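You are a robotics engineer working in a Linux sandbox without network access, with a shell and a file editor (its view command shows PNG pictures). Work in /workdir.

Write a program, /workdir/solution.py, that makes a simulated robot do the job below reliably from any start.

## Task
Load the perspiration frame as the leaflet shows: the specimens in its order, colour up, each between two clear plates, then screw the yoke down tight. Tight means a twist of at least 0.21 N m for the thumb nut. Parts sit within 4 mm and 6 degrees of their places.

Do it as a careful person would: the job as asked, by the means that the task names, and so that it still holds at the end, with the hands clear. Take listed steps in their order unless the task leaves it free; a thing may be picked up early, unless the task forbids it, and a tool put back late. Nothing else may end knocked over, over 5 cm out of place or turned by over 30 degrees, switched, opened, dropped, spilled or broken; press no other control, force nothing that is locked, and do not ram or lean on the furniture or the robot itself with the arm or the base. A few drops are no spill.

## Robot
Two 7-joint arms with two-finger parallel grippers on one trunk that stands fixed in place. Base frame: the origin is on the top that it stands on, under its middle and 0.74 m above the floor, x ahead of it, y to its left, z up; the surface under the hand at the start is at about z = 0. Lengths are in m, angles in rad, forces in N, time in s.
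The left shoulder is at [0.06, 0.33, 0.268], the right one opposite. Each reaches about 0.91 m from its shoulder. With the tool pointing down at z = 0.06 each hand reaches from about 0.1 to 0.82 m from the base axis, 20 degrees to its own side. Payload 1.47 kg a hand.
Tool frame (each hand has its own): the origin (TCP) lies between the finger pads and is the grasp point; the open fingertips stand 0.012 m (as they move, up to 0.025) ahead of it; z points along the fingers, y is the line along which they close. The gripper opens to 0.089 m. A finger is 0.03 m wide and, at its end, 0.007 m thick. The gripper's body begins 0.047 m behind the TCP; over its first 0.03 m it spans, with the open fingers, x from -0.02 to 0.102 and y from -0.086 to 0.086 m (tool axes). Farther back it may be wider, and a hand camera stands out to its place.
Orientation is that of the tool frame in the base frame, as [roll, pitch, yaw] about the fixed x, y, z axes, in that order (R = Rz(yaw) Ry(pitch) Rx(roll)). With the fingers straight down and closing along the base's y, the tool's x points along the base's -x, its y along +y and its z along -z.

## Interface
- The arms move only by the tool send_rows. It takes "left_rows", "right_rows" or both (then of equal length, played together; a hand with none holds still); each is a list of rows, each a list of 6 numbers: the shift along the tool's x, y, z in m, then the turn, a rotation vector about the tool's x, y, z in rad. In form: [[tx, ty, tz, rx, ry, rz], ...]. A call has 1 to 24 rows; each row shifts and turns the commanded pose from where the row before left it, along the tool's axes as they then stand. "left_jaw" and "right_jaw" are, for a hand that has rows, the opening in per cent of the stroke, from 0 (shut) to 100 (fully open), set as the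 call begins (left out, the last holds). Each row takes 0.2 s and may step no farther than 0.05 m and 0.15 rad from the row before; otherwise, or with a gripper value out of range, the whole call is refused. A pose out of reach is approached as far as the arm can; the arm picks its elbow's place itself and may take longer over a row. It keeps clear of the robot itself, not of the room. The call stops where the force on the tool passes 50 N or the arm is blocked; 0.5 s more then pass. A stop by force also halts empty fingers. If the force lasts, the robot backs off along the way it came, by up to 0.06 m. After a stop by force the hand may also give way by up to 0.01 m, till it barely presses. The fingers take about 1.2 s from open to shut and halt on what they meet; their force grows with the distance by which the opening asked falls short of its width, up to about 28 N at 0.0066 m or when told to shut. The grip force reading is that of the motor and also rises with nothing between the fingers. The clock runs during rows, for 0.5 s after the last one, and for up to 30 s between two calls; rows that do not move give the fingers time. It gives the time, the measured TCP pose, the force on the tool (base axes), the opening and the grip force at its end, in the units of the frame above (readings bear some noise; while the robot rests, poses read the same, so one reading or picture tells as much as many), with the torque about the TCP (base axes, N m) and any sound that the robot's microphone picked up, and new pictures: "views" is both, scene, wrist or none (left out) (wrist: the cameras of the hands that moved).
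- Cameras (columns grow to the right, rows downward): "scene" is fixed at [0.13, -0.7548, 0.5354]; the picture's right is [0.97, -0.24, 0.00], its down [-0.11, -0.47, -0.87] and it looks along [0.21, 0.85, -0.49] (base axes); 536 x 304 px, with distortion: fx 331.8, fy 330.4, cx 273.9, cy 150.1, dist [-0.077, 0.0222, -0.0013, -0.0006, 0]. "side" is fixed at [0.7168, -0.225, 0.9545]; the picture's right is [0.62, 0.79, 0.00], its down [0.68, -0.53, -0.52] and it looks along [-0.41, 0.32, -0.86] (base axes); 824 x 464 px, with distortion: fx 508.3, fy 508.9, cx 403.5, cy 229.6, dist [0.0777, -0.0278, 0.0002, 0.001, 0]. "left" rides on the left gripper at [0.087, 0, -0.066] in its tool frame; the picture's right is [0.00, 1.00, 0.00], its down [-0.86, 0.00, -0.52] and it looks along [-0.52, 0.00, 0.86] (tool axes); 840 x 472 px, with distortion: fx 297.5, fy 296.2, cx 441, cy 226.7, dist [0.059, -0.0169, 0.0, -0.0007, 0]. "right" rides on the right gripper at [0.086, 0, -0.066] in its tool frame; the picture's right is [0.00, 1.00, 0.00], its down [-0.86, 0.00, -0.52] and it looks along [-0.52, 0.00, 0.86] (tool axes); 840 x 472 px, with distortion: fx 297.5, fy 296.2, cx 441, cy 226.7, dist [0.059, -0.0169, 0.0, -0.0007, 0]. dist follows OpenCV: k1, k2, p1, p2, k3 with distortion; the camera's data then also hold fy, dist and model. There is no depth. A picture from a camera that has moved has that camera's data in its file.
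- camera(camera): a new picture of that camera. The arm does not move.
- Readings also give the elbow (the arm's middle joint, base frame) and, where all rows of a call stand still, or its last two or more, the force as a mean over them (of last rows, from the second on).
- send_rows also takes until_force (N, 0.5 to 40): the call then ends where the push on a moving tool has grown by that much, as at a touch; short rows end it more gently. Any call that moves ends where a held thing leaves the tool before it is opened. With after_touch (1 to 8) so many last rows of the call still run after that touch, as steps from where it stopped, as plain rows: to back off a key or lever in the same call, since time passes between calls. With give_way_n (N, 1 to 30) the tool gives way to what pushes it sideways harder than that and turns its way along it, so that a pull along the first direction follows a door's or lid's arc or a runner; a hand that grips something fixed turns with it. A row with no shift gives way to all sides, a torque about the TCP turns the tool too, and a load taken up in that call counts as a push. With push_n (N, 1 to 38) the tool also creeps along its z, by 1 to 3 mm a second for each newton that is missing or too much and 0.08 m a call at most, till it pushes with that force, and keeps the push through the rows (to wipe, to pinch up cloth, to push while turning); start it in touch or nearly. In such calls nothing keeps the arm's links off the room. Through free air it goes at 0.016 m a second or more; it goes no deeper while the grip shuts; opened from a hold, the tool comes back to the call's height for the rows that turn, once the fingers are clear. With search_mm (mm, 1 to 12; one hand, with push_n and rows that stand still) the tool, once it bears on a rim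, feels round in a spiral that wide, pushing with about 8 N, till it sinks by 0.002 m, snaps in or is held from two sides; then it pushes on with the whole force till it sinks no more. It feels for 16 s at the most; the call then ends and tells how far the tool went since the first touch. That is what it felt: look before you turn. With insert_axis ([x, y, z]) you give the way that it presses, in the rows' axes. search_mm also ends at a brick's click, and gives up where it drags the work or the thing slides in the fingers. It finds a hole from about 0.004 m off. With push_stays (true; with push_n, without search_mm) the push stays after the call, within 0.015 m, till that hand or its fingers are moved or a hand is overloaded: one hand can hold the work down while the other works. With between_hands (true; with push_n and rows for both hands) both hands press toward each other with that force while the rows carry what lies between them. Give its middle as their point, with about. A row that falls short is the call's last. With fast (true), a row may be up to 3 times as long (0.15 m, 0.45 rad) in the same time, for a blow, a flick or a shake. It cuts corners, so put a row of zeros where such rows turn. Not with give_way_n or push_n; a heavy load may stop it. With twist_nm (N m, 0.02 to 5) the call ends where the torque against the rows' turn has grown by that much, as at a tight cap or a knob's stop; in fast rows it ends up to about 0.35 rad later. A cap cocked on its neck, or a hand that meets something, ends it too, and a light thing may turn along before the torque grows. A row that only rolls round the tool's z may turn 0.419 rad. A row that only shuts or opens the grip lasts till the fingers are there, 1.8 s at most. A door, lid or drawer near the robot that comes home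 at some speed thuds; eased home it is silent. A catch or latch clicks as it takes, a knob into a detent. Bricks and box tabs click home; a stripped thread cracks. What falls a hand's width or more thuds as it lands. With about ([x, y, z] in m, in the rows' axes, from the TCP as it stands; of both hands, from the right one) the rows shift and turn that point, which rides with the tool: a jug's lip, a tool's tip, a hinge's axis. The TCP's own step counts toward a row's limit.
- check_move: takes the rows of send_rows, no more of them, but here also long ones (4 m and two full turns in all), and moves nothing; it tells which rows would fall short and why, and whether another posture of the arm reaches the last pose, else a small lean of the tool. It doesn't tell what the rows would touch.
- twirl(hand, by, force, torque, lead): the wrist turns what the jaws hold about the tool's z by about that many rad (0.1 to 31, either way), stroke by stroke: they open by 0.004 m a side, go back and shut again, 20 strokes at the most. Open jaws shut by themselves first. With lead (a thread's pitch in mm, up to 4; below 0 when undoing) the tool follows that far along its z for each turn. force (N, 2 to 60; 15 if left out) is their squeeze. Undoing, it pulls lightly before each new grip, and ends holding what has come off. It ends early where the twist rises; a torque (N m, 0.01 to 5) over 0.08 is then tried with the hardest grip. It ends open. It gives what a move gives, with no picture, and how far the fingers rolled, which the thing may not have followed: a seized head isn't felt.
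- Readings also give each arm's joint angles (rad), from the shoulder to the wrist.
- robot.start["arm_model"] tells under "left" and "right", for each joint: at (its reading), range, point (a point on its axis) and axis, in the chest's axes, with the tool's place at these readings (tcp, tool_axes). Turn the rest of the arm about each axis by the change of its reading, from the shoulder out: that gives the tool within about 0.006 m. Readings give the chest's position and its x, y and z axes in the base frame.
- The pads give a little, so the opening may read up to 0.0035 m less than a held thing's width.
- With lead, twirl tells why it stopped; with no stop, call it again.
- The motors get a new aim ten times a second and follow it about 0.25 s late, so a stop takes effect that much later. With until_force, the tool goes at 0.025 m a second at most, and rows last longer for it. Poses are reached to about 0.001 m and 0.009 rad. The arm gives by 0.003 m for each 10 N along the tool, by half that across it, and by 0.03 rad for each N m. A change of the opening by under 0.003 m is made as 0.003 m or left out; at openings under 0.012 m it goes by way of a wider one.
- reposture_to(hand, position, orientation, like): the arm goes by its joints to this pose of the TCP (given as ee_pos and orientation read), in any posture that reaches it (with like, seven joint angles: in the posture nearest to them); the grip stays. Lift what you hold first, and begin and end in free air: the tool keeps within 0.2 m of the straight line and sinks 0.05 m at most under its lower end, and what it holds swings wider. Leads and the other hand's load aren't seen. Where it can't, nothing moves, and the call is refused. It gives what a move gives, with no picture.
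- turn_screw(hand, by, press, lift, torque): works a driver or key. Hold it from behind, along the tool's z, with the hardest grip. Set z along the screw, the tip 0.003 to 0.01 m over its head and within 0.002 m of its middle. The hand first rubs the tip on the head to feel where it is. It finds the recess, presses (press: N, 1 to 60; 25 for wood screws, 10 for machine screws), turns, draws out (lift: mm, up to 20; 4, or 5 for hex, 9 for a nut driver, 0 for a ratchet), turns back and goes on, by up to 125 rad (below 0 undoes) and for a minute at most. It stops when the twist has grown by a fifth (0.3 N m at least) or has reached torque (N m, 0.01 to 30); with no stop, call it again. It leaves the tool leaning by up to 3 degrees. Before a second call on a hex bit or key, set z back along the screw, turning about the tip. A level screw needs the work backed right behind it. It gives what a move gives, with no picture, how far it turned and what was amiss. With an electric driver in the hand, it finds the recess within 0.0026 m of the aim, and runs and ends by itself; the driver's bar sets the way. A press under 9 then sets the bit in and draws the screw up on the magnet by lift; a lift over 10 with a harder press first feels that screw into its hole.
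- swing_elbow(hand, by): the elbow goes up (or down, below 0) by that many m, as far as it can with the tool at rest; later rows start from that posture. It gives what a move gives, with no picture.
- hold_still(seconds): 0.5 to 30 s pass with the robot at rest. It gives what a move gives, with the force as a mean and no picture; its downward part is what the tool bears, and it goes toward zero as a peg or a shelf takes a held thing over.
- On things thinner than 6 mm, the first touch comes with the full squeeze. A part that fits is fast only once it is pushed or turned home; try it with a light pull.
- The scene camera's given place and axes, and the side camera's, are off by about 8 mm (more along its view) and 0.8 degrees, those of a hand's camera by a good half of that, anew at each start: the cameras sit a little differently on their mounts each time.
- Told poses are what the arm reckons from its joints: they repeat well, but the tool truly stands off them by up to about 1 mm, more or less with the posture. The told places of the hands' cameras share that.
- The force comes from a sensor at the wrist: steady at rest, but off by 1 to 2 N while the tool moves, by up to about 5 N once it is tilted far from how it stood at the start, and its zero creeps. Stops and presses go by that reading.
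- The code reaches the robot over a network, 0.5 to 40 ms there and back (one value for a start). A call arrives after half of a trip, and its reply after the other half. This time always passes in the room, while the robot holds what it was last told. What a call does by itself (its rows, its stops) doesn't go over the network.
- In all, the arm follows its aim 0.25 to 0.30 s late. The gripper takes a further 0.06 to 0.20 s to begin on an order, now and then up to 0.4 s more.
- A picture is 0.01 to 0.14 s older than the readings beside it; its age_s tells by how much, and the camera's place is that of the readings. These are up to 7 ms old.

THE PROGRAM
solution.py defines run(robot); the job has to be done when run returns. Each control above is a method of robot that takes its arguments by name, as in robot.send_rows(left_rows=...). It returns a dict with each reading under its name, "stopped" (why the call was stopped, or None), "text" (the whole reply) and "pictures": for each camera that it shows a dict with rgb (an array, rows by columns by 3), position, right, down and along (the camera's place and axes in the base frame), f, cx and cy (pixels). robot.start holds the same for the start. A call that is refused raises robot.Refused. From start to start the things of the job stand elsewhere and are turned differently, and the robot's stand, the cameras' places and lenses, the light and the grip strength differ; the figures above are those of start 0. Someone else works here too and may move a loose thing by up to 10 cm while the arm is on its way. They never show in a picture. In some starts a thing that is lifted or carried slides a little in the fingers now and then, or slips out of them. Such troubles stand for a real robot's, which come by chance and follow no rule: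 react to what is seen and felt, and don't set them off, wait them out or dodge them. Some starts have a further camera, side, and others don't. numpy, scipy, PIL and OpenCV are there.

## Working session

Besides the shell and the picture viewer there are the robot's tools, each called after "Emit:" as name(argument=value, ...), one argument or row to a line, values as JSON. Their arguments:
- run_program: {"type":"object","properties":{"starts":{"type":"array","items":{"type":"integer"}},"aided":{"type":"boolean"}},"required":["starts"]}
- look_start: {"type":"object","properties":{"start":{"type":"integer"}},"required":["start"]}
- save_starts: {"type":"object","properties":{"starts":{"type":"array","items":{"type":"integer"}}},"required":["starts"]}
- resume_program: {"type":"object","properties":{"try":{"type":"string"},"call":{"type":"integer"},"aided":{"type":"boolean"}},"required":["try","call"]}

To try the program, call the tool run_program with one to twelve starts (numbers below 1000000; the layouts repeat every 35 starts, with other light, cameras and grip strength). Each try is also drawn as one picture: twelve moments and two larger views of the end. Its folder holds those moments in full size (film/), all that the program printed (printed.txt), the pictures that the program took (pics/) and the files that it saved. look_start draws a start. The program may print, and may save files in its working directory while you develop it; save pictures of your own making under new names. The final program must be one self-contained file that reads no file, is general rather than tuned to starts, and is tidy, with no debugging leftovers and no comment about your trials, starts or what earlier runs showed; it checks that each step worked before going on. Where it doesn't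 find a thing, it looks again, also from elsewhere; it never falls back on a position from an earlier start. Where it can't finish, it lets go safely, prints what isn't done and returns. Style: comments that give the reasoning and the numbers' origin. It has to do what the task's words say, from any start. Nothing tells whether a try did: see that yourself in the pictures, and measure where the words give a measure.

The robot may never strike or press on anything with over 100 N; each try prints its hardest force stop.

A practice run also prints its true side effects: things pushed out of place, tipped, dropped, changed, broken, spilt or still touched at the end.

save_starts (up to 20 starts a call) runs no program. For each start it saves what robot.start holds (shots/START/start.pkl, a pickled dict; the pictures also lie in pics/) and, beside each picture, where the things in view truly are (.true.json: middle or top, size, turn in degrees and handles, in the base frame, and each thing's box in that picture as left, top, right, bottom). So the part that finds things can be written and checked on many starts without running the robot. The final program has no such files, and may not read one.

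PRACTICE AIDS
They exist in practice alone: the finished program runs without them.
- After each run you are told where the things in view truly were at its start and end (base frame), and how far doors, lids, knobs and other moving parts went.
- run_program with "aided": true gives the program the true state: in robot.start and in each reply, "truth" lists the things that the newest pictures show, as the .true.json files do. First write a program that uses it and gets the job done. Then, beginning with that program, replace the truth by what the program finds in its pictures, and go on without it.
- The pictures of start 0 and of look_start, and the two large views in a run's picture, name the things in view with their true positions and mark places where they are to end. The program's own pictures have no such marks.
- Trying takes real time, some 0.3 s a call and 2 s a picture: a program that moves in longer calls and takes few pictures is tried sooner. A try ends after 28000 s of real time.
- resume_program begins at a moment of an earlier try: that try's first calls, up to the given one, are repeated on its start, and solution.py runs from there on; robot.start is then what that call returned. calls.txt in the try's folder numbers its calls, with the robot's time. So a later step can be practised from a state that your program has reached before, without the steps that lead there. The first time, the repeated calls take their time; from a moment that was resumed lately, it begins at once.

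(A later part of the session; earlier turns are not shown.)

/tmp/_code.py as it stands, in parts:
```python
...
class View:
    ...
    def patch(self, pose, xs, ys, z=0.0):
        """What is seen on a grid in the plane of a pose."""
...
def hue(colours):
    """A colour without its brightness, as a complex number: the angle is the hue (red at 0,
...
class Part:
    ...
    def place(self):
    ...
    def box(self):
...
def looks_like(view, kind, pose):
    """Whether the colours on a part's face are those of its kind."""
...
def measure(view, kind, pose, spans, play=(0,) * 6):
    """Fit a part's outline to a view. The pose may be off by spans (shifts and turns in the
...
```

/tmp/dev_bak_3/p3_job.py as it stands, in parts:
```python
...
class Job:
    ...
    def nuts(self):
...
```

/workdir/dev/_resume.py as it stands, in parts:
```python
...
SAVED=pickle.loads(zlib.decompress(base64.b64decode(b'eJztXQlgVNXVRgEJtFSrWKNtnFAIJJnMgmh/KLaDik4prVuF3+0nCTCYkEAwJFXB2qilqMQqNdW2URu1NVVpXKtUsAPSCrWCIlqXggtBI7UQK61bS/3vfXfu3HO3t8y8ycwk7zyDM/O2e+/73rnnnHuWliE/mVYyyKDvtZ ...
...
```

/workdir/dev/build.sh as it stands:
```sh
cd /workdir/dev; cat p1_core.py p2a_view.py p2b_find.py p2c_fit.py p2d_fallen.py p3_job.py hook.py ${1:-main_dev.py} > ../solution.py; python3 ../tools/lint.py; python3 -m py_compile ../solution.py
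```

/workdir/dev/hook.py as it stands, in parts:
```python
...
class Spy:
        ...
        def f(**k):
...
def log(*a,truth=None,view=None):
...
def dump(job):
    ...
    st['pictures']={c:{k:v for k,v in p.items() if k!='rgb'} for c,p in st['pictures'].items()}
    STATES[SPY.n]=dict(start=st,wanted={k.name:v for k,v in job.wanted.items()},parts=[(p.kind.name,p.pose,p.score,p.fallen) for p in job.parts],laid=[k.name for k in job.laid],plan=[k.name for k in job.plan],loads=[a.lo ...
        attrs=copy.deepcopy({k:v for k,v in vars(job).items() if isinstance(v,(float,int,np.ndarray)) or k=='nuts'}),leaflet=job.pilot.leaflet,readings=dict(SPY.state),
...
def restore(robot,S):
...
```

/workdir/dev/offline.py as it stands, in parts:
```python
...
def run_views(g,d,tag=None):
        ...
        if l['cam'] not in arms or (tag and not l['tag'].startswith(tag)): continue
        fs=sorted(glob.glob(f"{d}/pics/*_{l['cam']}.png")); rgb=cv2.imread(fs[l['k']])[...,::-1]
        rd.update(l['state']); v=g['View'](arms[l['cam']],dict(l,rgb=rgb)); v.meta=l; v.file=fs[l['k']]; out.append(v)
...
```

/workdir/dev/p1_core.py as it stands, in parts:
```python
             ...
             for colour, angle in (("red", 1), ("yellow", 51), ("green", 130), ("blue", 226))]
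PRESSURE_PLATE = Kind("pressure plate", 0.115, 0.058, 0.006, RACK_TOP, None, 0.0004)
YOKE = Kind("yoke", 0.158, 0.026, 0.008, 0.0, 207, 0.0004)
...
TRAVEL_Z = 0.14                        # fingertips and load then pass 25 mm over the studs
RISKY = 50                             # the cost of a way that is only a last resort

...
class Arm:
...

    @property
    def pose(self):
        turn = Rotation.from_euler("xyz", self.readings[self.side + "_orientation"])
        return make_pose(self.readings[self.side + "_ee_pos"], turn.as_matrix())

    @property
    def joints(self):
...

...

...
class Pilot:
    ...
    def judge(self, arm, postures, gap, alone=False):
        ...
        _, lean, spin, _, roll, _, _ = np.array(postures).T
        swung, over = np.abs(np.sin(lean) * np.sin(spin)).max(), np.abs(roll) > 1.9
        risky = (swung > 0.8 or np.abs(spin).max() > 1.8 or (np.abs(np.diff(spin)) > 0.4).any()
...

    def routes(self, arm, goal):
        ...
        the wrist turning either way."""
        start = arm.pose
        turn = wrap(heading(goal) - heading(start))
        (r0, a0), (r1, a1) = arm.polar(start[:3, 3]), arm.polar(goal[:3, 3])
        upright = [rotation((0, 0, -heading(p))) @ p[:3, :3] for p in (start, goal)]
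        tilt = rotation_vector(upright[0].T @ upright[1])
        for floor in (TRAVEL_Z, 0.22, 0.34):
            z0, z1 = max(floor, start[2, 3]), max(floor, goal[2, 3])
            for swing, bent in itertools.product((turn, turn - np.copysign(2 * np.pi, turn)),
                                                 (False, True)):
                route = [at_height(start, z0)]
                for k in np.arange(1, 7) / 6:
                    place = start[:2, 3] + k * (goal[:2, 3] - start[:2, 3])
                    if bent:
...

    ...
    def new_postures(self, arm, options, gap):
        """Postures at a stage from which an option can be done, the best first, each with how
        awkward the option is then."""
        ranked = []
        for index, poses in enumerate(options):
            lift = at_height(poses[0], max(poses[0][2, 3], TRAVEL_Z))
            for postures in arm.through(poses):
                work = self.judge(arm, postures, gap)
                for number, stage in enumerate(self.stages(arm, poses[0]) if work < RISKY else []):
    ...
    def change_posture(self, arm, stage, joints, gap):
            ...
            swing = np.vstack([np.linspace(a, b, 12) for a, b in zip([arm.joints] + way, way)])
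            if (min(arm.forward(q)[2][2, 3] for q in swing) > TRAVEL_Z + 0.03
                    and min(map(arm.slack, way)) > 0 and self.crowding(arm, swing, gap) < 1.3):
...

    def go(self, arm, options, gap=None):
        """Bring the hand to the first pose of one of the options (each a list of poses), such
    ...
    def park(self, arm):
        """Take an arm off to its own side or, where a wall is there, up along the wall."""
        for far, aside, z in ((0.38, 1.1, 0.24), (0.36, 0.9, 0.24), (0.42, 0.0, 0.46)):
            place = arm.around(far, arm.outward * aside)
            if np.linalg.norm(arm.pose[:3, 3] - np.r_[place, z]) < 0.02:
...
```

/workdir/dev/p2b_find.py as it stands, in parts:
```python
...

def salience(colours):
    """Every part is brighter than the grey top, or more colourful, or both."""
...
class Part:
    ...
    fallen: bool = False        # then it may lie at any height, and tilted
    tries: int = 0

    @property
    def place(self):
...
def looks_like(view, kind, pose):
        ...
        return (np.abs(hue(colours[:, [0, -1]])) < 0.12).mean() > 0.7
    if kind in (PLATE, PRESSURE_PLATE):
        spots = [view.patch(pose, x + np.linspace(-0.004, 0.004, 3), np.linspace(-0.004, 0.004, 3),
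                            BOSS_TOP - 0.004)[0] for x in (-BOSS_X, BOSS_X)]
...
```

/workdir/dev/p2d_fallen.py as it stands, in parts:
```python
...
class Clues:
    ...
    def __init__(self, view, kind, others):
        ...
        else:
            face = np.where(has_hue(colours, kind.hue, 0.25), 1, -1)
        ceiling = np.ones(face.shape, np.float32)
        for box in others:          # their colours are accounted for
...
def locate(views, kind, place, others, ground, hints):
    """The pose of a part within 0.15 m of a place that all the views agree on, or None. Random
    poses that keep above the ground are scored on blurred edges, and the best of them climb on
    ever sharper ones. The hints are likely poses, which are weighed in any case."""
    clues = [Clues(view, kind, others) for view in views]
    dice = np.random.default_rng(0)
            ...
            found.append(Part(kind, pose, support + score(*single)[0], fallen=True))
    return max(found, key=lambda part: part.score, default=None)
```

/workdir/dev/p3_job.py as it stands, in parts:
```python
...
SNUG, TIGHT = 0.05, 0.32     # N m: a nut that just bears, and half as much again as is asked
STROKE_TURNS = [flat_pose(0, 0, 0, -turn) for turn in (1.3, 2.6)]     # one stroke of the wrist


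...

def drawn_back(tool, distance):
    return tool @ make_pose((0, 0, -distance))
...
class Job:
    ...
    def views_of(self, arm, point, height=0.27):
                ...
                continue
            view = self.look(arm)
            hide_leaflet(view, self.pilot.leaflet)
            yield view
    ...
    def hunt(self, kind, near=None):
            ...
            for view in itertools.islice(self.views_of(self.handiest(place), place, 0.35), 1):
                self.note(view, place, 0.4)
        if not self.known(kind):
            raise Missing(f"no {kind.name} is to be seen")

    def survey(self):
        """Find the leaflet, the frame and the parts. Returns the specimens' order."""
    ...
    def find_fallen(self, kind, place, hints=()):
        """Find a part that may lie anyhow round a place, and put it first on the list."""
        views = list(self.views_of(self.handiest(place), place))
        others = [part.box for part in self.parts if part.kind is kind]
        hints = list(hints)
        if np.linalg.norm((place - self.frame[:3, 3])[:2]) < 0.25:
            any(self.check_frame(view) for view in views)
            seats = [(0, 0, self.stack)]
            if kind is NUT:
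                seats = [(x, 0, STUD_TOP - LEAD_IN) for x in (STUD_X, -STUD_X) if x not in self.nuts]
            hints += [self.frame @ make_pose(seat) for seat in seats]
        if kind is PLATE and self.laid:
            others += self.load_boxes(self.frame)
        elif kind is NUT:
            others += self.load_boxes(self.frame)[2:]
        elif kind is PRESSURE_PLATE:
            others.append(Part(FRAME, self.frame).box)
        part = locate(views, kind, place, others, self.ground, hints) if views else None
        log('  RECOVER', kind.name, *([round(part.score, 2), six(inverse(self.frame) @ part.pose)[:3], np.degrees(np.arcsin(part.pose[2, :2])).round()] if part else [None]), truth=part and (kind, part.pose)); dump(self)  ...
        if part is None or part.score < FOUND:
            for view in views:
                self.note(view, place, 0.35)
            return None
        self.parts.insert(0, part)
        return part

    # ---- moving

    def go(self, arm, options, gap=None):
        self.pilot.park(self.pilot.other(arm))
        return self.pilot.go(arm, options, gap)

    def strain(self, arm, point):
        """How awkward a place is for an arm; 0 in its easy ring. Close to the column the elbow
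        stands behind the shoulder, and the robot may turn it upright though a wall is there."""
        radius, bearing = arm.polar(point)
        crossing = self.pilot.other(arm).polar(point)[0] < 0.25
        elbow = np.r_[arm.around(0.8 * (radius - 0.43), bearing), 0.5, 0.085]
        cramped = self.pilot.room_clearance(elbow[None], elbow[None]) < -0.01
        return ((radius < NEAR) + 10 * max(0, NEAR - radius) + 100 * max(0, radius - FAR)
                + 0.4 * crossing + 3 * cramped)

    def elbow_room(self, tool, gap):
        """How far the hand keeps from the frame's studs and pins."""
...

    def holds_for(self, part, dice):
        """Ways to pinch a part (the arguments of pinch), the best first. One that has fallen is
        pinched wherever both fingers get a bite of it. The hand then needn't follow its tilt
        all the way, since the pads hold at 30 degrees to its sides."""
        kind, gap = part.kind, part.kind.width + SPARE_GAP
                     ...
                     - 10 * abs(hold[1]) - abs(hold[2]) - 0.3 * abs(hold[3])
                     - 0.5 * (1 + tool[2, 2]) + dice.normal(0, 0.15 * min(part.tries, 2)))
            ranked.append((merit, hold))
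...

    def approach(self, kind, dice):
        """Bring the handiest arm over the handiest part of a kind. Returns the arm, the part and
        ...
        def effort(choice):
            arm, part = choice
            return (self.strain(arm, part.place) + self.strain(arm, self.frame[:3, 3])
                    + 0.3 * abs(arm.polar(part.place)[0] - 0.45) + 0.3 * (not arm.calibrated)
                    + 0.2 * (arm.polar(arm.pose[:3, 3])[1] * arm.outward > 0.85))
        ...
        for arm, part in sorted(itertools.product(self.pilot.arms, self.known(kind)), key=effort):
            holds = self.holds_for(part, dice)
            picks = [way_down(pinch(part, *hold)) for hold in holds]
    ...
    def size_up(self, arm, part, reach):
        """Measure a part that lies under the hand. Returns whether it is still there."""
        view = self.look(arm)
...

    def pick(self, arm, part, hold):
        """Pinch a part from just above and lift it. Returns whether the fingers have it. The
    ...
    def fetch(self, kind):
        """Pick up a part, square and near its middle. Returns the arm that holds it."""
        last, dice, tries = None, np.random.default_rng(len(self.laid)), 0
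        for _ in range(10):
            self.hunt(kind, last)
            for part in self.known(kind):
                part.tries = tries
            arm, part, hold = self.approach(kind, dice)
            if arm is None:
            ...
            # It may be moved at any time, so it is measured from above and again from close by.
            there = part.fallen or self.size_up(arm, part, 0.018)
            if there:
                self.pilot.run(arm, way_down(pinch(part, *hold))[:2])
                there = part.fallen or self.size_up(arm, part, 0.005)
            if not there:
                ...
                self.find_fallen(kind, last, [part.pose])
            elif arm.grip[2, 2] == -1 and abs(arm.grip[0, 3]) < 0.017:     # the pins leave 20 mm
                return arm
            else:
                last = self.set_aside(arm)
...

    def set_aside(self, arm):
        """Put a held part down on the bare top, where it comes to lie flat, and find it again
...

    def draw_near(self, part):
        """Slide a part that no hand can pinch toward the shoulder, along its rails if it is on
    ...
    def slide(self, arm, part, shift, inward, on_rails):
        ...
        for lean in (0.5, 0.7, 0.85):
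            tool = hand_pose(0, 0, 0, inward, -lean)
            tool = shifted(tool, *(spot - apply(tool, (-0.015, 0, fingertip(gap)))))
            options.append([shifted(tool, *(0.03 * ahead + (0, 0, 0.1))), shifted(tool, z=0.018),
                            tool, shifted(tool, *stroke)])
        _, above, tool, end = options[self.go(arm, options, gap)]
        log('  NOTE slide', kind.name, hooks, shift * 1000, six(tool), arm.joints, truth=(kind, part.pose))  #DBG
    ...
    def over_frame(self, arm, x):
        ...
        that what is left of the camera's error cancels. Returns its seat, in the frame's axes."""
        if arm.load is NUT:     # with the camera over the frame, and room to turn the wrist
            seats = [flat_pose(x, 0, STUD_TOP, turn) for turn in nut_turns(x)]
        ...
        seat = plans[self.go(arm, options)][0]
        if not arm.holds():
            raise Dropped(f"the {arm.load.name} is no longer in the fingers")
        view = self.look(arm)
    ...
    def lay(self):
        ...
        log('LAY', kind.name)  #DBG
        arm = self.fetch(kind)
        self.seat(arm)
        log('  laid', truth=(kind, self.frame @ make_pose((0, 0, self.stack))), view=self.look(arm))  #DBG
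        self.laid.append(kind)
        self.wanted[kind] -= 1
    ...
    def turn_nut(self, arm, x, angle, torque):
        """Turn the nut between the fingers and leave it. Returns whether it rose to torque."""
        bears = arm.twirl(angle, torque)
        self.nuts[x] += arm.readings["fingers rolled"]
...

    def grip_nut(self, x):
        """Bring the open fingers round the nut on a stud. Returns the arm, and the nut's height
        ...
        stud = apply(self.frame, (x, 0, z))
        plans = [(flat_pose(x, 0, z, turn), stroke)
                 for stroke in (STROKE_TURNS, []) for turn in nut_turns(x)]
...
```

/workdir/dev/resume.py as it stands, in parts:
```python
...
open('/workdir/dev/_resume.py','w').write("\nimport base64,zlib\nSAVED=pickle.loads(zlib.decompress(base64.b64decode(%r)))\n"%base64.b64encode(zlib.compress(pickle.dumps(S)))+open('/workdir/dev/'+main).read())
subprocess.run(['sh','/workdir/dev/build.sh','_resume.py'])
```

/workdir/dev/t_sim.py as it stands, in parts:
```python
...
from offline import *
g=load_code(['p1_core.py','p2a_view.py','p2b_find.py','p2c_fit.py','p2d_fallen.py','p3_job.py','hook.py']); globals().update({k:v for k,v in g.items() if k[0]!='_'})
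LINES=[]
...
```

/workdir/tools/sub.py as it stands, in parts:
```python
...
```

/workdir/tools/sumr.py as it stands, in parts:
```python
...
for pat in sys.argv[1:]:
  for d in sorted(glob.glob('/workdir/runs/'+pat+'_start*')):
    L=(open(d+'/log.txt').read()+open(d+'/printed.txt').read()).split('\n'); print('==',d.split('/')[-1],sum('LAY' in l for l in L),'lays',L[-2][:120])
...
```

```bash
cd /workdir; PYTHONPATH=tools python3 - <<'E'
from sub import *
sub('offline.py','''fs=sorted(glob.glob(f"{d}/pics/*_{l['cam']}.png"));''','''fs=sorted(glob.glob(f"{d}/pics/*_{l['cam']}.png"),key=lambda f:int(f.split('/')[-1].split('_')[0]));''')
# ---- planner
sub('p1_core.py','''    @property
    def gap(self):''','''    @property
    def wrist_over(self):
        return abs(self.joints[4]) > OVER

    @property
    def gap(self):''')
sub('p1_core.py','''RISKY = 50 ''','''OVER = 1.9                             # the forearm's roll from which the wrist is turned over
RISKY = 50 ''')
sub('p1_core.py','np.abs(roll) > 1.9','np.abs(roll) > OVER')
sub('p1_core.py','''        awkward the option is then."""
        ranked = []
        for index, poses in enumerate(options):
            lift = at_height(poses[0], max(poses[0][2, 3], TRAVEL_Z))
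            for postures in arm.through(poses):
''','''        awkward the option is then. A hand with a load stays level, so its wrist can't turn over."""
        ranked = []
        for index, poses in enumerate(options):
            lift = at_height(poses[0], max(poses[0][2, 3], TRAVEL_Z))
            for postures in arm.through(poses):
                if arm.load and abs(postures[0][4] - arm.joints[4]) > 1.4:
                    continue
''')
cut('p1_core.py','''            if (min(arm.forward(q)[2][2, 3] for q in swing)''','''    def go(self, arm, options''','''            tools = np.array([arm.forward(posture)[2] for posture in swing])
            level = not arm.load or tools[:, 2, 2].max() < -np.cos(0.5)
            if (level and tools[:, 2, 3].min() > TRAVEL_Z + 0.03 and min(map(arm.slack, way)) > 0
                    and self.crowding(arm, swing, gap) < 1.3):
                with contextlib.suppress(self.robot.Refused):
                    for posture in way:
                        arm.swing_to(posture)
                return
        log('  NOTE no swing', arm.joints)  #DBG

    @staticmethod
    def run(arm, route, **options):
        """Follow a route. An arm that meets something on it goes back a hand's width."""
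        passed = [arm.pose] + subdivide(arm.pose, route, ROW_STEP, ROW_TURN)
        stopped = arm.move(route, **options)
        if stopped:
            here = np.argmin([np.linalg.norm(pose - arm.pose) for pose in passed])
            arm.move(passed[max(0, here - 2):here + 1][::-1])
            raise Trouble(stopped)

''')
cut('p1_core.py','''        """Take an arm off to its own side''','''            place = arm.around(far''','''        """Take an arm off to its own side, so far that its elbow leaves the middle free or,
        where a wall is there, up along the wall."""
        for far, aside, z in ((0.53, 1.0, 0.28), (0.36, 0.9, 0.24), (0.42, 0.0, 0.46)):
''')
# ---- job
sub('p3_job.py','''STROKE_TURNS = [flat_pose(0, 0, 0, -turn) for turn in (1.3, 2.6)]     # one stroke of the wrist
''','')
sub('p3_job.py','''    def elbow_room(self, tool, gap):''','''    def serves(self, arm):
        """Whether an arm is fit to work at the frame. If not, it passes its parts to the other."""
        own, others = (self.strain(one, self.frame[:3, 3]) for one in (arm, self.pilot.other(arm)))
        return own < 1 or own <= others

    def go_to_turn(self, arm, ways, gap=None):
        """Take one of some ways down to a stud, where the wrist has room for a long stroke."""
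        for stroke in (2.6, 1.3):
            half, whole = (nudge((0, 0, 0, 0, 0, stroke * share)) for share in (0.5, 1))
            with contextlib.suppress(NoWay):
                return self.go(arm, [[above, low, low @ half, low @ whole, above @ whole]
                                     for above, low in ways], gap)
        return self.go(arm, ways, gap)

    def elbow_room(self, tool, gap):''')
sub('p3_job.py','''            return (self.strain(arm, part.place) + self.strain(arm, self.frame[:3, 3])
''','''            return (self.strain(arm, part.place) + 1.2 * (not self.serves(arm))
                    + min(0.4, self.strain(arm, self.frame[:3, 3]))
''')
cut('p3_job.py','''        """Measure a part that lies under the hand.''','''    def pick(self''','''        """Measure a part that lies level under the hand. Returns whether it is still there, or
        has been made out so well from several sides that a pinch is worth a try."""
        if not part.fallen or part.place[2] < 0.003 and part.pose[2, 2] > np.cos(0.06):
            view = self.look(arm)
            turn = 0 if part.kind is NUT else 10 * reach
            pose, support = measure(view, part.kind, part.pose,
                                    (reach, reach, 0.7 * reach * (not part.fallen), 0, 0, turn),
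                                    (0, 0, 0.001, 0.02, 0.02, 0))
            log('  size', part.kind.name, round(support, 2), six(inverse(part.pose) @ pose), truth=(part.kind, pose))  #DBG
            if support > SURE and looks_like(view, part.kind, pose):
                level = part.kind.rest if pose[2, 3] > part.kind.rest / 2 else 0.0
                part.pose = flat_pose(*pose[:2, 3], level, heading(pose))
                part.fallen |= level != part.kind.rest
                return True
        return part.score > FOUND

''')
sub('p3_job.py','''        """Pick up a part, square and near its middle. Returns the arm that holds it."""''','''        """Pick up a part, square and near its middle, with an arm that can take it to the frame.
        Any other hold only serves to lay it out better. Returns the arm."""''')
sub('p3_job.py','''            there = part.fallen or self.size_up(arm, part, 0.018)''','''            there = self.size_up(arm, part, 0.018)''')
sub('p3_job.py','''                there = part.fallen or self.size_up(arm, part, 0.005)''','''                there = self.size_up(arm, part, 0.005)''')
sub('p3_job.py','''            elif arm.grip[2, 2] == -1 and abs(arm.grip[0, 3]) < 0.017:     # the pins leave 20 mm
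                return arm
''','''            elif (arm.grip[2, 2] == -1 and abs(arm.grip[0, 3]) < 0.017      # the pins leave 20 mm
                  and self.serves(arm) and not arm.wrist_over):
                return arm
''')
cut('p3_job.py','''    def set_aside(self, arm):''','''    def draw_near(self''','''    def bare_spots(self, arm, room):
        """A few places with so much bare top all round, handy for this arm and for one that
        works at the frame. With the wrist turned over, an arm stays near its column."""
        servers = [one for one in self.pilot.arms if self.serves(one)]
        spots = [np.r_[arm.around(radius, bearing), 0]
                 for radius in np.arange(0.26, 0.355 if arm.wrist_over else 0.66, 0.0225)
                 for bearing in arm.outward * np.arange(-1.2, 1.3, 0.06)]
        spots.sort(key=lambda spot: np.linalg.norm(spot - arm.pose[:3, 3]) + self.strain(arm, spot)
                   + min(2, *(self.strain(one, spot) for one in servers))
                   - 40 * min(self.free_room(spot), room))
        chosen = []
        for spot in spots:
            if len(chosen) < 3 and all(np.linalg.norm(spot - other) > 0.08 for other in chosen):
                chosen.append(spot)
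        return chosen

    def put_down(self, arm, tool):
        """Lower a held part till it or the fingers touch, and let go. Returns its pose."""
        kind = arm.load
        lowest = Part(kind, tool @ arm.grip).box[:, 2].min()
        self.pilot.run(arm, [shifted(tool, z=0.025 - min(lowest, 0))])
        arm.feel_down(tool, 0.002)
        pose = arm.pose @ arm.grip
        log('  NOTE set aside', six(pose)[:3], arm.pose[2, 3])  #DBG
        arm.load = None
        arm.set_gap(kind.width + 2 * SPARE_GAP)
        return pose

    def set_aside(self, arm):
        """Put a held part on the bare top, where it comes to lie flat. Returns the place."""
        kind = arm.load
        for spot in self.bare_spots(arm, kind.length / 2 + 0.035):
            tools = [hand_pose(*spot[:2], fingertip(kind.width) - 0.002, heading(arm.pose) + turn)
                     for turn in (0, 1.0, -1.0, 2.0, -2.0)]
            with contextlib.suppress(NoWay):
                tool = tools[self.go(arm, [[at_height(tool, TRAVEL_Z + 0.02 * arm.wrist_over), tool]
                                           for tool in tools])]
                break
        else:
            raise NoWay(f"there is no place to put the {kind.name} down")
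        pose = self.put_down(arm, tool)
        self.lift(arm)
        flat = flat_pose(*pose[:2, 3], 0, heading(pose))
        if pose[2, 2] > np.cos(0.1) and pose[2, 3] < 0.005:
            self.parts.insert(0, Part(kind, flat, 1.0, fallen=True))
        else:
            self.find_fallen(kind, pose[:3, 3], [flat])
        return pose[:3, 3]

''')
cut('p3_job.py','''        if arm.load is NUT:     # with the camera over''','''        if not arm.holds():
            raise Dropped''','''        nut = arm.load is NUT
        seats = [flat_pose(x, 0, STUD_TOP if nut else self.stack, turn)
                 for turn in (nut_turns(x) if nut else (0, np.pi))]
        ways = [[self.frame @ pose @ inverse(arm.grip)
                 for pose in (at_height(seat, STUD_TOP + (0.02 if nut else 0.012)), seat)]
                for seat in seats]
        seat = seats[self.go_to_turn(arm, ways) if nut else self.go(arm, ways)]
''')
cut('p3_job.py','''        plans = [(flat_pose(x, 0, z, turn), stroke)''','''        view = self.look(arm)
        pose, support = measure(view, NUT''','''        nuts = [self.frame @ flat_pose(x, 0, z, turn) for turn in nut_turns(x)]
        tools = [pinch(Part(NUT, nut), 0) for nut in nuts]
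        arm = min(self.pilot.arms, key=lambda arm: self.strain(arm, stud) + 2 * (
            not self.serves(arm)) + np.linalg.norm(arm.pose[:3, 3] - stud) + (not arm.calibrated))
        if not arm.calibrated:
            self.calibrate(arm)
        nut = nuts[self.go_to_turn(arm, [[shifted(tool, z=0.025), tool] for tool in tools],
                                   NUT.width + SPARE_GAP)]
''')
cut('p3_job.py','''        bears = arm.twirl(angle, torque)''','''    def grip_nut(''','''        start = arm.pose
        bears = arm.twirl(angle, torque)
        self.nuts[x] += arm.readings["fingers rolled"]
        log('  twirl', x, torque, bears, arm.readings['fingers rolled'], arm.readings['strokes'], round(self.nuts[x], 1))  #DBG
        route = [shifted(arm.pose, z=0.025)]
        if not arm.accepts(route):      # the camera may have come round under a shoulder
            route = [at_height(start, arm.pose[2, 3] + rise) for rise in (0, 0.025)]
            arm.set_gap(NUT.width + SPARE_GAP)
        self.pilot.run(arm, route, gap=NUT.width + SPARE_GAP)
        return bears

''')
cut('p3_job.py','''        views = list(self.views_of(self.handiest(place), place))''','''    # ---- moving''','''        views = list(self.views_of(self.handiest(place), place))
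        others = [part.box for part in self.parts if part.kind is kind]
        hints, by_frame = list(hints), np.linalg.norm((place - self.frame[:3, 3])[:2]) < 0.25
        if by_frame:
            any(self.check_frame(view) for view in views)
            seats = [(0, 0, self.stack)]
            if kind is NUT:
                seats = [(x, 0, STUD_TOP - LEAD_IN) for x in (STUD_X, -STUD_X) if x not in self.nuts]
            hints += [self.frame @ make_pose(seat) for seat in seats]
        if kind is PLATE and self.laid:
            others += self.load_boxes(self.frame)
        elif kind is NUT:
            others += self.load_boxes(self.frame)[2:]
        elif kind is PRESSURE_PLATE:
            others.append(Part(FRAME, self.frame).box)
        part = locate(views, kind, place, others, self.ground, hints)
        if kind in SPECIMENS and part.score < FOUND:
            part = locate(views, BACK, place, [Part(FRAME, self.frame).box], self.ground, [])
        log('  RECOVER', part.kind.name, round(part.score, 2), six(inverse(self.frame) @ part.pose)[:3], np.degrees(np.arcsin(part.pose[2, :2])).round(), truth=(kind, part.pose)); dump(self)  #DBG
        if kind is PLATE and by_frame and (part.score < FOUND or self.is_seated(part, 0.01)):
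            # One clear plate on another hardly shows, so that is settled by touch.
            rise = self.feel_stack()
            if abs(rise - PLATE.thickness) < PLATE.thickness / 2:
                part = Part(PLATE, hints[-1], 2 * FOUND, fallen=True)
            else:
                part.score = 2 * FOUND * (rise > PLATE.thickness)
        if part.score < FOUND:
            for view in views:
                self.note(view, place, 0.35)
        else:
            self.parts.insert(0, part)
            return part
        return None

    def is_seated(self, part, within=0.003):
        """Whether a part lies in its place on top of the stack."""
        seat = self.frame @ make_pose((0, 0, self.stack))
        turn = wrap(2 * (heading(part.pose) - heading(seat))) / 2
        return (np.linalg.norm(part.place - seat[:3, 3]) < within and abs(turn) < 20 * within
                and part.pose[2, 2] > np.cos(20 * within))

    def feel_stack(self):
        """Touch the middle of the stack with shut fingers. Returns how much higher it is than
        what has been laid."""
        arm = min(self.pilot.arms, key=lambda arm: self.strain(arm, self.frame[:3, 3]))
        tools = [self.frame @ hand_pose(0, 0, self.stack + fingertip(0), turn) for turn in (0, np.pi)]
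        tool = tools[self.go(arm, [[at_height(tool, TRAVEL_Z), tool] for tool in tools], 0.0)]
        arm.feel_down(shifted(tool, z=0.012), 0.004)
        arm.feel_down(shifted(tool, z=0.001), 0.001)
        rise = (arm.pose - tool)[2, 3]
        log('  RECOVER felt', round(1000 * rise, 1))  #DBG
        self.lift(arm)
        return rise

''')
sub('p3_job.py','''        arm = self.fetch(kind)
        self.seat(arm)
        log('  laid', truth=(kind, self.frame @ make_pose((0, 0, self.stack))), view=self.look(arm))  #DBG
''','''        fell_in = [part for part in self.known(kind) if self.is_seated(part)]
        if fell_in:
            self.parts.remove(fell_in[0])
            arm = self.handiest(self.frame[:3, 3])
        else:
            arm = self.fetch(kind)
            self.seat(arm)
        log('  laid', *['NOTE fell in'] * bool(fell_in), truth=(kind, self.frame @ make_pose((0, 0, self.stack))), view=self.look(arm))  #DBG
''')
sub('p2d_fallen.py','''    return max(found, key=lambda part: part.score, default=None)''','''    return max(found, key=lambda part: part.score, default=Part(kind, make_pose(place)))''')
sub('p2d_fallen.py','''    """The pose of a part within 0.15 m of a place that all the views agree on, or None. Random
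    poses that keep above the ground are scored on blurred edges, and the best of them climb on
    ever sharper ones. The hints are likely poses, which are weighed in any case."""
''','''    """The part within 0.15 m of a place that the views agree on best. Random poses that keep
    above the ground are scored on blurred edges, and the best of them climb on ever sharper
    ones. The hints are likely poses, which are weighed in any case."""
    if not views:
        return Part(kind, make_pose(place))
''')
sub('p1_core.py','''PRESSURE_PLATE = Kind(''','''BACK = Kind("overturned specimen", 0.100, 0.040, 0.0024, 0.0, 45, 0.0)      # its backing is cream
PRESSURE_PLATE = Kind(''')
E
python3 - <<'E'
import sys; sys.path.insert(0,'/workdir/dev')
import subprocess; subprocess.run(['sh','/workdir/dev/build.sh'])
from t_show import *
for r,ns,p in(('031_start15',(211,214,218),(.402,.045,.007)),('031_start26',range(500,590),(.468,-.093,.002)),('031_start29',range(600,700),(.499,-.012,.002))):
    R=load_run('/workdir/runs/'+r)
    for n in ns:
        if n not in R: continue
        v=R[n]; c,f=v.patch(flat_pose(*p,0),np.linspace(-.012,.012,7),np.linspace(-.012,.012,7))
        if f.all():
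            h=hue(c).mean(); print(r,n,'hue %.0f str %.3f sd %.3f bright %.2f'%(np.degrees(np.angle(h)),abs(h),hue(c).std(),c.mean()-v.arm.shade))
E
```

```text
031_start15 211 hue 45 str 0.083 sd 0.005 bright 0.75
031_start15 214 hue 44 str 0.084 sd 0.005 bright 0.79
031_start15 218 hue 44 str 0.083 sd 0.006 bright 0.66
031_start26 504 hue 45 str 0.077 sd 0.007 bright 0.68
031_start26 507 hue 45 str 0.076 sd 0.007 bright 0.81
031_start26 511 hue 46 str 0.076 sd 0.007 bright 0.72
031_start26 518 hue 45 str 0.080 sd 0.006 bright 0.76
031_start26 529 hue 44 str 0.075 sd 0.006 bright 0.72
031_start26 544 hue 45 str 0.077 sd 0.006 bright 0.74
031_start29 613 hue 48 str 0.072 sd 0.004 bright 0.68
031_start29 623 hue 48 str 0.073 sd 0.004 bright 0.77
031_start29 637 hue 48 str 0.071 sd 0.004 bright 0.79
031_start29 647 hue 51 str 0.058 sd 0.004 bright 0.82
031_start29 652 hue 47 str 0.075 sd 0.004 bright 0.73
```

```bash
cd /workdir; PYTHONPATH=tools python3 - <<'E'
from sub import *
sub('p1_core.py','''BACK = Kind("overturned specimen", 0.100, 0.040, 0.0024, 0.0, 45, 0.0)      # its backing is cream
''','''BACK = Kind("specimen's back", 0.100, 0.040, 0.0024, 0.0, 45, 0.0)
''')
sub('p2b_find.py','''def salience(colours):''','''def is_cream(view, colours):
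    """The backing of a specimen: a faint tint, which steel lacks, and twice the top's light."""
    return ((np.abs(hue(colours) - 0.08 * np.exp(1j * np.radians(BACK.hue))) < 0.055)
            & (colours.mean(-1) > view.arm.shade + 0.3))


def salience(colours):''')
sub('p2b_find.py','''    tries: int = 0

''','''    overturned: bool = False    # a specimen with its colour down

    @property
    def look(self):
        return BACK if self.overturned else self.kind

''')
sub('p2b_find.py','''    if kind in (PLATE, PRESSURE_PLATE):
        spots''','''    if kind is BACK:
        return is_cream(view, colours)[free].mean() > 0.6
    if kind in (PLATE, PRESSURE_PLATE):
        spots''')
sub('p2d_fallen.py','''        else:
            face = np.where(has_hue(colours, kind.hue, 0.25), 1, -1)''','''        elif kind is BACK:
            face = np.where(is_cream(view, colours), 1, -1)
        else:
            face = np.where(has_hue(colours, kind.hue, 0.25), 1, -1)''')
sub('p3_job.py','''            part = locate(views, BACK, place, [Part(FRAME, self.frame).box], self.ground, [])
''','''            back = locate(views, BACK, place, [], self.ground, hints)
            part = Part(kind, back.pose, back.score, fallen=True, overturned=True)
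''')
sub('p3_job.py','''log('  RECOVER', part.kind.name,''','''log('  RECOVER', part.look.name,''')
sub('p3_job.py','''                self.note(view, place, 0.4)
        if not''','''                self.note(view, place, 0.4)
                if kind in SPECIMENS and not self.known(kind):
                    for back in find_parts(view, [BACK], place, 0.4)[:1]:
                        self.find_fallen(kind, back.place, [back.pose])
        if not''')
sub('p3_job.py','''measure(view, part.kind, part.pose,
''','''measure(view, part.look, part.pose,
''')
sub('p3_job.py','''looks_like(view, part.kind, pose)''','''looks_like(view, part.look, pose)''')
sub('p3_job.py','''for part in self.known(kind) if self.is_seated(part)]''','''for part in self.known(kind) if self.is_seated(part) and not part.overturned]''')
# tries
sub('p3_job.py','''def holds_for(self, part, dice):''','''def holds_for(self, part, tries):''')
sub('p3_job.py','''        ranked = []
        for hold in itertools''','''        ranked, dice = [], np.random.default_rng(tries)
        for hold in itertools''')
sub('p3_job.py','''0.15 * min(part.tries, 2)''','''0.15 * min(tries, 2)''')
sub('p3_job.py','''        all the way, since the pads hold at 30 degrees to its sides."""''','''        all the way, since the pads hold at 30 degrees to its sides. After failed tries the
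        order is shuffled a little."""''')
sub('p3_job.py','''def approach(self, kind, dice):''','''def approach(self, kind, tries):''')
sub('p3_job.py','''self.holds_for(part, dice)''','''self.holds_for(part, tries)''')
sub('p3_job.py','''        last, dice, tries = None, np.random.default_rng(len(self.laid)), 0''','''        last, tries = None, 0''')
sub('p3_job.py','''            for part in self.known(kind):
                part.tries = tries
            arm, part, hold = self.approach(kind, dice)''','''            arm, part, hold = self.approach(kind, tries)''')
sub('p3_job.py','''            elif (arm.grip[2, 2] == -1 and abs(arm.grip[0, 3]) < 0.017      # the pins leave 20 mm
                  and self.serves(arm) and not arm.wrist_over):
                return arm
            else:
                last = self.set_aside(arm)
''','''            elif (arm.grip[2, 2] != -1 or abs(arm.grip[0, 3]) > 0.017      # the pins leave 20 mm
                  or arm.wrist_over or not self.serves(arm)):
                last = self.set_aside(arm, part.overturned)
            elif part.overturned:
                last = self.turn_over(arm)
            else:
                return arm
''')
sub('p3_job.py','''def set_aside(self, arm):''','''def set_aside(self, arm, overturned=False):''')
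sub('p3_job.py','''Part(kind, flat, 1.0, fallen=True))''','''Part(kind, flat, 1.0, True, overturned))''')
sub('p3_job.py','''    def draw_near(self, part):''','''    def turn_over(self, arm):
        """Lay a held specimen on its other face. It is put down and pinched anew by the lower
        edge of the fingertips, the hand leaning as far as it can. Then the hand leans as far
        the other way, which stands the specimen on end, 18 degrees past upright, to fall over.
        Pinched 25 mm off its middle, it stands so high that the camera clears the top."""
        kind, ways = arm.load, []
        for spot, yaw in itertools.product(self.bare_spots(arm, 0.12), np.arange(12) * np.pi / 6):
            ahead = np.r_[direction(yaw), 0]
            under_hand = spot + np.outer(np.linspace(-0.13, 0.15, 8), ahead)
            under_wrist = spot + np.outer(np.linspace(-0.25, 0.27, 8), ahead)
            room = min(0.05, *map(self.free_room, under_hand))
            if not Part(FRAME, self.frame).covers(under_wrist, 0.07).any():
                down = hand_pose(*spot[:2], fingertip(kind.width) - 0.002, yaw)
                take = on_edge(spot + 0.025 * ahead, yaw, -0.925, kind.width)
                stand = on_edge(spot + 0.025 * ahead + (0, 0, 0.082), yaw, 0.96, kind.width)
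                ways.append((room, [at_height(down, TRAVEL_Z), down, shifted(down, z=0.05),
                                    shifted(take, z=0.03), take, shifted(take, z=0.1),
                                    shifted(stand, z=0.02), stand, shifted(stand, z=0.1)]))
        ways = [way for _, way in sorted(ways, key=lambda entry: -entry[0])[:10]]
        _, down, up, above, take, *carry, away = ways[self.go(arm, ways)]
        pose = self.put_down(arm, down)
        self.parts.insert(0, Part(kind, pose, 1.0, True, True))
        self.pilot.run(arm, [up, above], gap=kind.width + SPARE_GAP)
        arm.feel_down(shifted(take, z=-0.004), 0.002)
        closing = fingertip(kind.width) - fingertip(kind.width + SPARE_GAP)
        arm.move([drawn_back(arm.target, closing - 0.0005)])
        log('  NOTE turn over', six(take), six(inverse(take) @ arm.pose)[:3], arm.joints)  #DBG
        arm.set_gap(kind.width - SQUEEZE)
        log('  NOTE gap', arm.gap * 1000, arm.force)  #DBG
        if arm.holds():
            self.pilot.run(arm, carry)
        log('  NOTE stand', arm.gap * 1000, arm.joints, view=self.look(arm))  #DBG
        arm.set_gap(kind.width + 2 * SPARE_GAP)
        self.lift(arm, away[2, 3])
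        self.parts.pop(0)
        self.find_fallen(kind, pose[:3, 3])
        return pose[:3, 3]

    def draw_near(self, part):''')
sub('p3_job.py','''def drawn_back(tool, distance):''','''def on_edge(point, yaw, lean, gap):
    """The pose of a leaning hand that has the edge of its fingertips, the one away from the
    camera, at a point."""
    tool = hand_pose(0, 0, 0, yaw, lean)
    return shifted(tool, *(point - apply(tool, (-0.015, 0, fingertip(gap)))))


def drawn_back(tool, distance):''')
sub('p3_job.py','''            tool = hand_pose(0, 0, 0, inward, -lean)
            tool = shifted(tool, *(spot - apply(tool, (-0.015, 0, fingertip(gap)))))
''','''            tool = on_edge(spot, inward, -lean, gap)
''')
sub('p3_job.py','''_, above, tool, end = options''','''_, above, tool, _ = options''')
sub('hook.py','''(p.kind.name,p.pose,p.score,p.fallen)''','''(p.kind.name,p.pose,p.score,p.fallen,p.overturned)''')
E
cat > dev/r9.py <<'E'

def run(robot):
    spy,job=restore(robot,SAVED)
    def work():
        job.find_fallen(SPECIMENS[0],np.array([.3266,.0766,.29]))
        job.lay()
    drive(spy,job,work)
E
python3 dev/resume.py runs/031_start15 218 r9.py
```

```text
[23, 'bare', 183, 206, 218, 267]
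```

Emit:
resume_program(
  try="031_start15",
  call=218,
  aided=true,
)

```text
start 15: the program ran to its end; ended at 386 s after 51 calls; force stops 0; side effects: none; picture: runs/032_start15/film.png
truly, at the start (base frame, m): frame base middle [0.181, 0.148, 0.045], turned 159.0 degrees; acrylic plate middle [0.188, 0.343, 0.015], turned -4.0 degrees; webbing specimen middle [0.184, -0.153, 0.013], turned -21.0 degrees; acrylic plate middle [0.194, 0.433, 0.015], turned -4.0 degrees; webbing specimen middle [0.236, -0.016, 0.013], turned -21.0 degrees; acrylic plate middle [0.201, 0.522, 0.015], turned -4.0 degrees; webbing specimen middle [0.159, -0.221, 0.013], turned -21.0 degrees; acrylic plate middle [0.453, 0.453, 0.015], turned 12.0 degrees; webbing specimen middle [0.21, -0.085, 0.013], turned -21.0 degrees; acrylic plate middle [0.433, 0.541, 0.015], turned 12.0 degrees; pressure plate middle [0.472, 0.365, 0.023], turned 12.0 degrees; yoke bar middle [0.45, 0.064, 0.004], turned -74.0 degrees; thumb nut middle [0.365, -0.221, 0.008], turned 147.0 degrees; thumb nut middle [0.458, 0.239, 0.008], turned -40.0 degrees; leaflet middle [0.646, 0.058, 0.133], turned -92.0 degrees; plate rest middle [0.453, 0.453, 0.006], turned -78.0 degrees
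truly, at the end (base frame, m): frame base middle [0.181, 0.148, 0.045], turned 159.0 degrees; acrylic plate middle [0.188, 0.343, 0.015], turned -4.0 degrees; webbing specimen middle [0.181, 0.148, 0.02], turned -21.0 degrees; acrylic plate middle [0.194, 0.433, 0.015], turned -4.0 degrees; webbing specimen middle [0.236, -0.016, 0.013], turned -21.0 degrees; acrylic plate middle [0.201, 0.522, 0.015], turned -4.0 degrees; webbing specimen middle [0.159, -0.221, 0.013], turned -21.0 degrees; acrylic plate middle [0.453, 0.453, 0.015], turned 12.0 degrees; webbing specimen middle [0.21, -0.085, 0.013], turned -21.0 degrees; acrylic plate middle [0.181, 0.148, 0.017], turned 159.0 degrees; pressure plate middle [0.472, 0.365, 0.023], turned 12.0 degrees; yoke bar middle [0.451, 0.065, 0.004], turned -74.0 degrees; thumb nut middle [0.365, -0.221, 0.008], turned 147.0 degrees; thumb nut middle [0.458, 0.239, 0.008], turned -40.0 degrees; plate rest middle [0.453, 0.453, 0.006], turned -78.0 degrees
DONE
real 43
```

```bash
cd /workdir; cat > tools/lg.sh <<'E'
#!/bin/sh
# lg.sh run from to
awk -v a=${2:-0} -v b=${3:-99999} '{s=$0; sub(/^ *\[/,"",s); n=s+0; if (n>=a && n<=b) print}' /workdir/runs/$1/log.txt | grep -v -E "cand|    z " | sed 's/np.float64//g' | cut -c1-${W:-175}
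E
chmod +x tools/lg.sh; tools/lg.sh 032_start15 | head -70
```

```text
[12]   frame 0.65 [ 2.1 -0.3 -2.1  0.3] | true [-0.1  1.1] foot 1.1 yaw -0.2 tilt 0
[12]   RECOVER red specimen 2.93 [-226.6   12.2    5.5] [-4. -2.] | true [0.7 0.2] foot -4.4 yaw 0.1 tilt 4
[12] LAY red specimen
[12]   holds [((2.3), [0.0, 0.0, 0.0, -0.0]), ((2.3), [3.142, 0.0, 0.0, -0.0]), ((2.16), [0.0, 0.014, 0.0, -0.0])]
[23]   low False [ 0.1 -0.1  2.   0.   0.  -0.1]
[28]   aim 0.96 [ 1.5 -0.3 -0.6  0.  -0.1 -0.1] 0.96 [ 1.7 -0.4 -0.9  0.  -0.3 -0.1] | true [-0.9 -0.1] foot -0.7 yaw -0.1 tilt 0
[28]   frame 0.94 [ 0.6  0.7  1.4 -0.5] | true [-0.7  0.4] foot -0.3 yaw 0.3 tilt 0
[44]   lowered [ 0.1 -0.4  2.4  0.1  0.   0.1]
[47]   laid | true [-0.7  0.4] foot -0.3 yaw 0.3 tilt 0
[48]   frame 0.93 [ 0.  -0.4 -1.  -0. ] | true [-0.7  0.7] foot 0.7 yaw 0.4 tilt 0
[48]   inspect 0.9 [-0.1 -0.   0.2  0.   0.   0.2] | true [-0.6  0.8] foot 0.4 yaw 0.2 tilt 0
```

```bash
cd /workdir; ls runs/032_start15/pics | head -20 | tr '\n' ' '; grep -n "overturned\|BACK" solution.py | cut -c1-140; python3 - <<'E'
import cv2,glob,numpy as np
fs=sorted(glob.glob('/workdir/runs/032_start15/pics/*_left.png'))+sorted(glob.glob('/workdir/runs/032_start15/pics/*_right.png'))
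print(fs)
ims=[cv2.imread(f) for f in fs[:4]]
while len(ims)<4: ims.append(ims[0]*0)
cv2.imwrite('/workdir/view/a.png',cv2.resize(np.vstack([np.hstack(ims[:2]),np.hstack(ims[2:])]),None,fx=.7,fy=.7))
E
```

```text
253_left.json 253_left.png 258_left.json 258_left.png 261_left.json 261_left.png 266_left.json 266_left.png 283_right.json 283_right.png 304_right.json 304_right.png 305_right.json 305_right.png 43:BACK = Kind("specimen's back", 0.100, 0.040, 0.0024, 0.0, 45, 0.0)
732:    return ((np.abs(hue(colours) - 0.08 * np.exp(1j * np.radians(BACK.hue))) < 0.055)
750:    overturned: bool = False    # a specimen with its colour down
754:        return BACK if self.overturned else self.kind
830:    if kind is BACK:
1170:        elif kind is BACK:
1432:                    for back in find_parts(view, [BACK], place, 0.4)[:1]:
1565:            back = locate(views, BACK, place, [], self.ground, hints)
1566:            part = Part(kind, back.pose, back.score, fallen=True, overturned=True)
1782:                last = self.set_aside(arm, part.overturned)
1783:            elif part.overturned:
1836:    def set_aside(self, arm, overturned=False):
1852:            self.parts.insert(0, Part(kind, flat, 1.0, True, overturned))
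2082:        fell_in = [part for part in self.known(kind) if self.is_seated(part) and not part.overturned]
2302:    STATES[SPY.n]=dict(start=st,wanted={k.name:v for k,v in job.wanted.items()},parts=[(p.kind.name,p.pose,p.score,p.fallen,p.overturne
['/workdir/runs/032_start15/pics/253_left.png', '/workdir/runs/032_start15/pics/258_left.png', '/workdir/runs/032_start15/pics/261_left.png', '/workdir/runs/032_start15/pics/266_left.png', '/workdir/runs/032_start15/pics/283_right.png', '/workdir/runs/032_start15/pics/304_right.png', '/workdir/runs/032_start15/pics/305_right.png']
```

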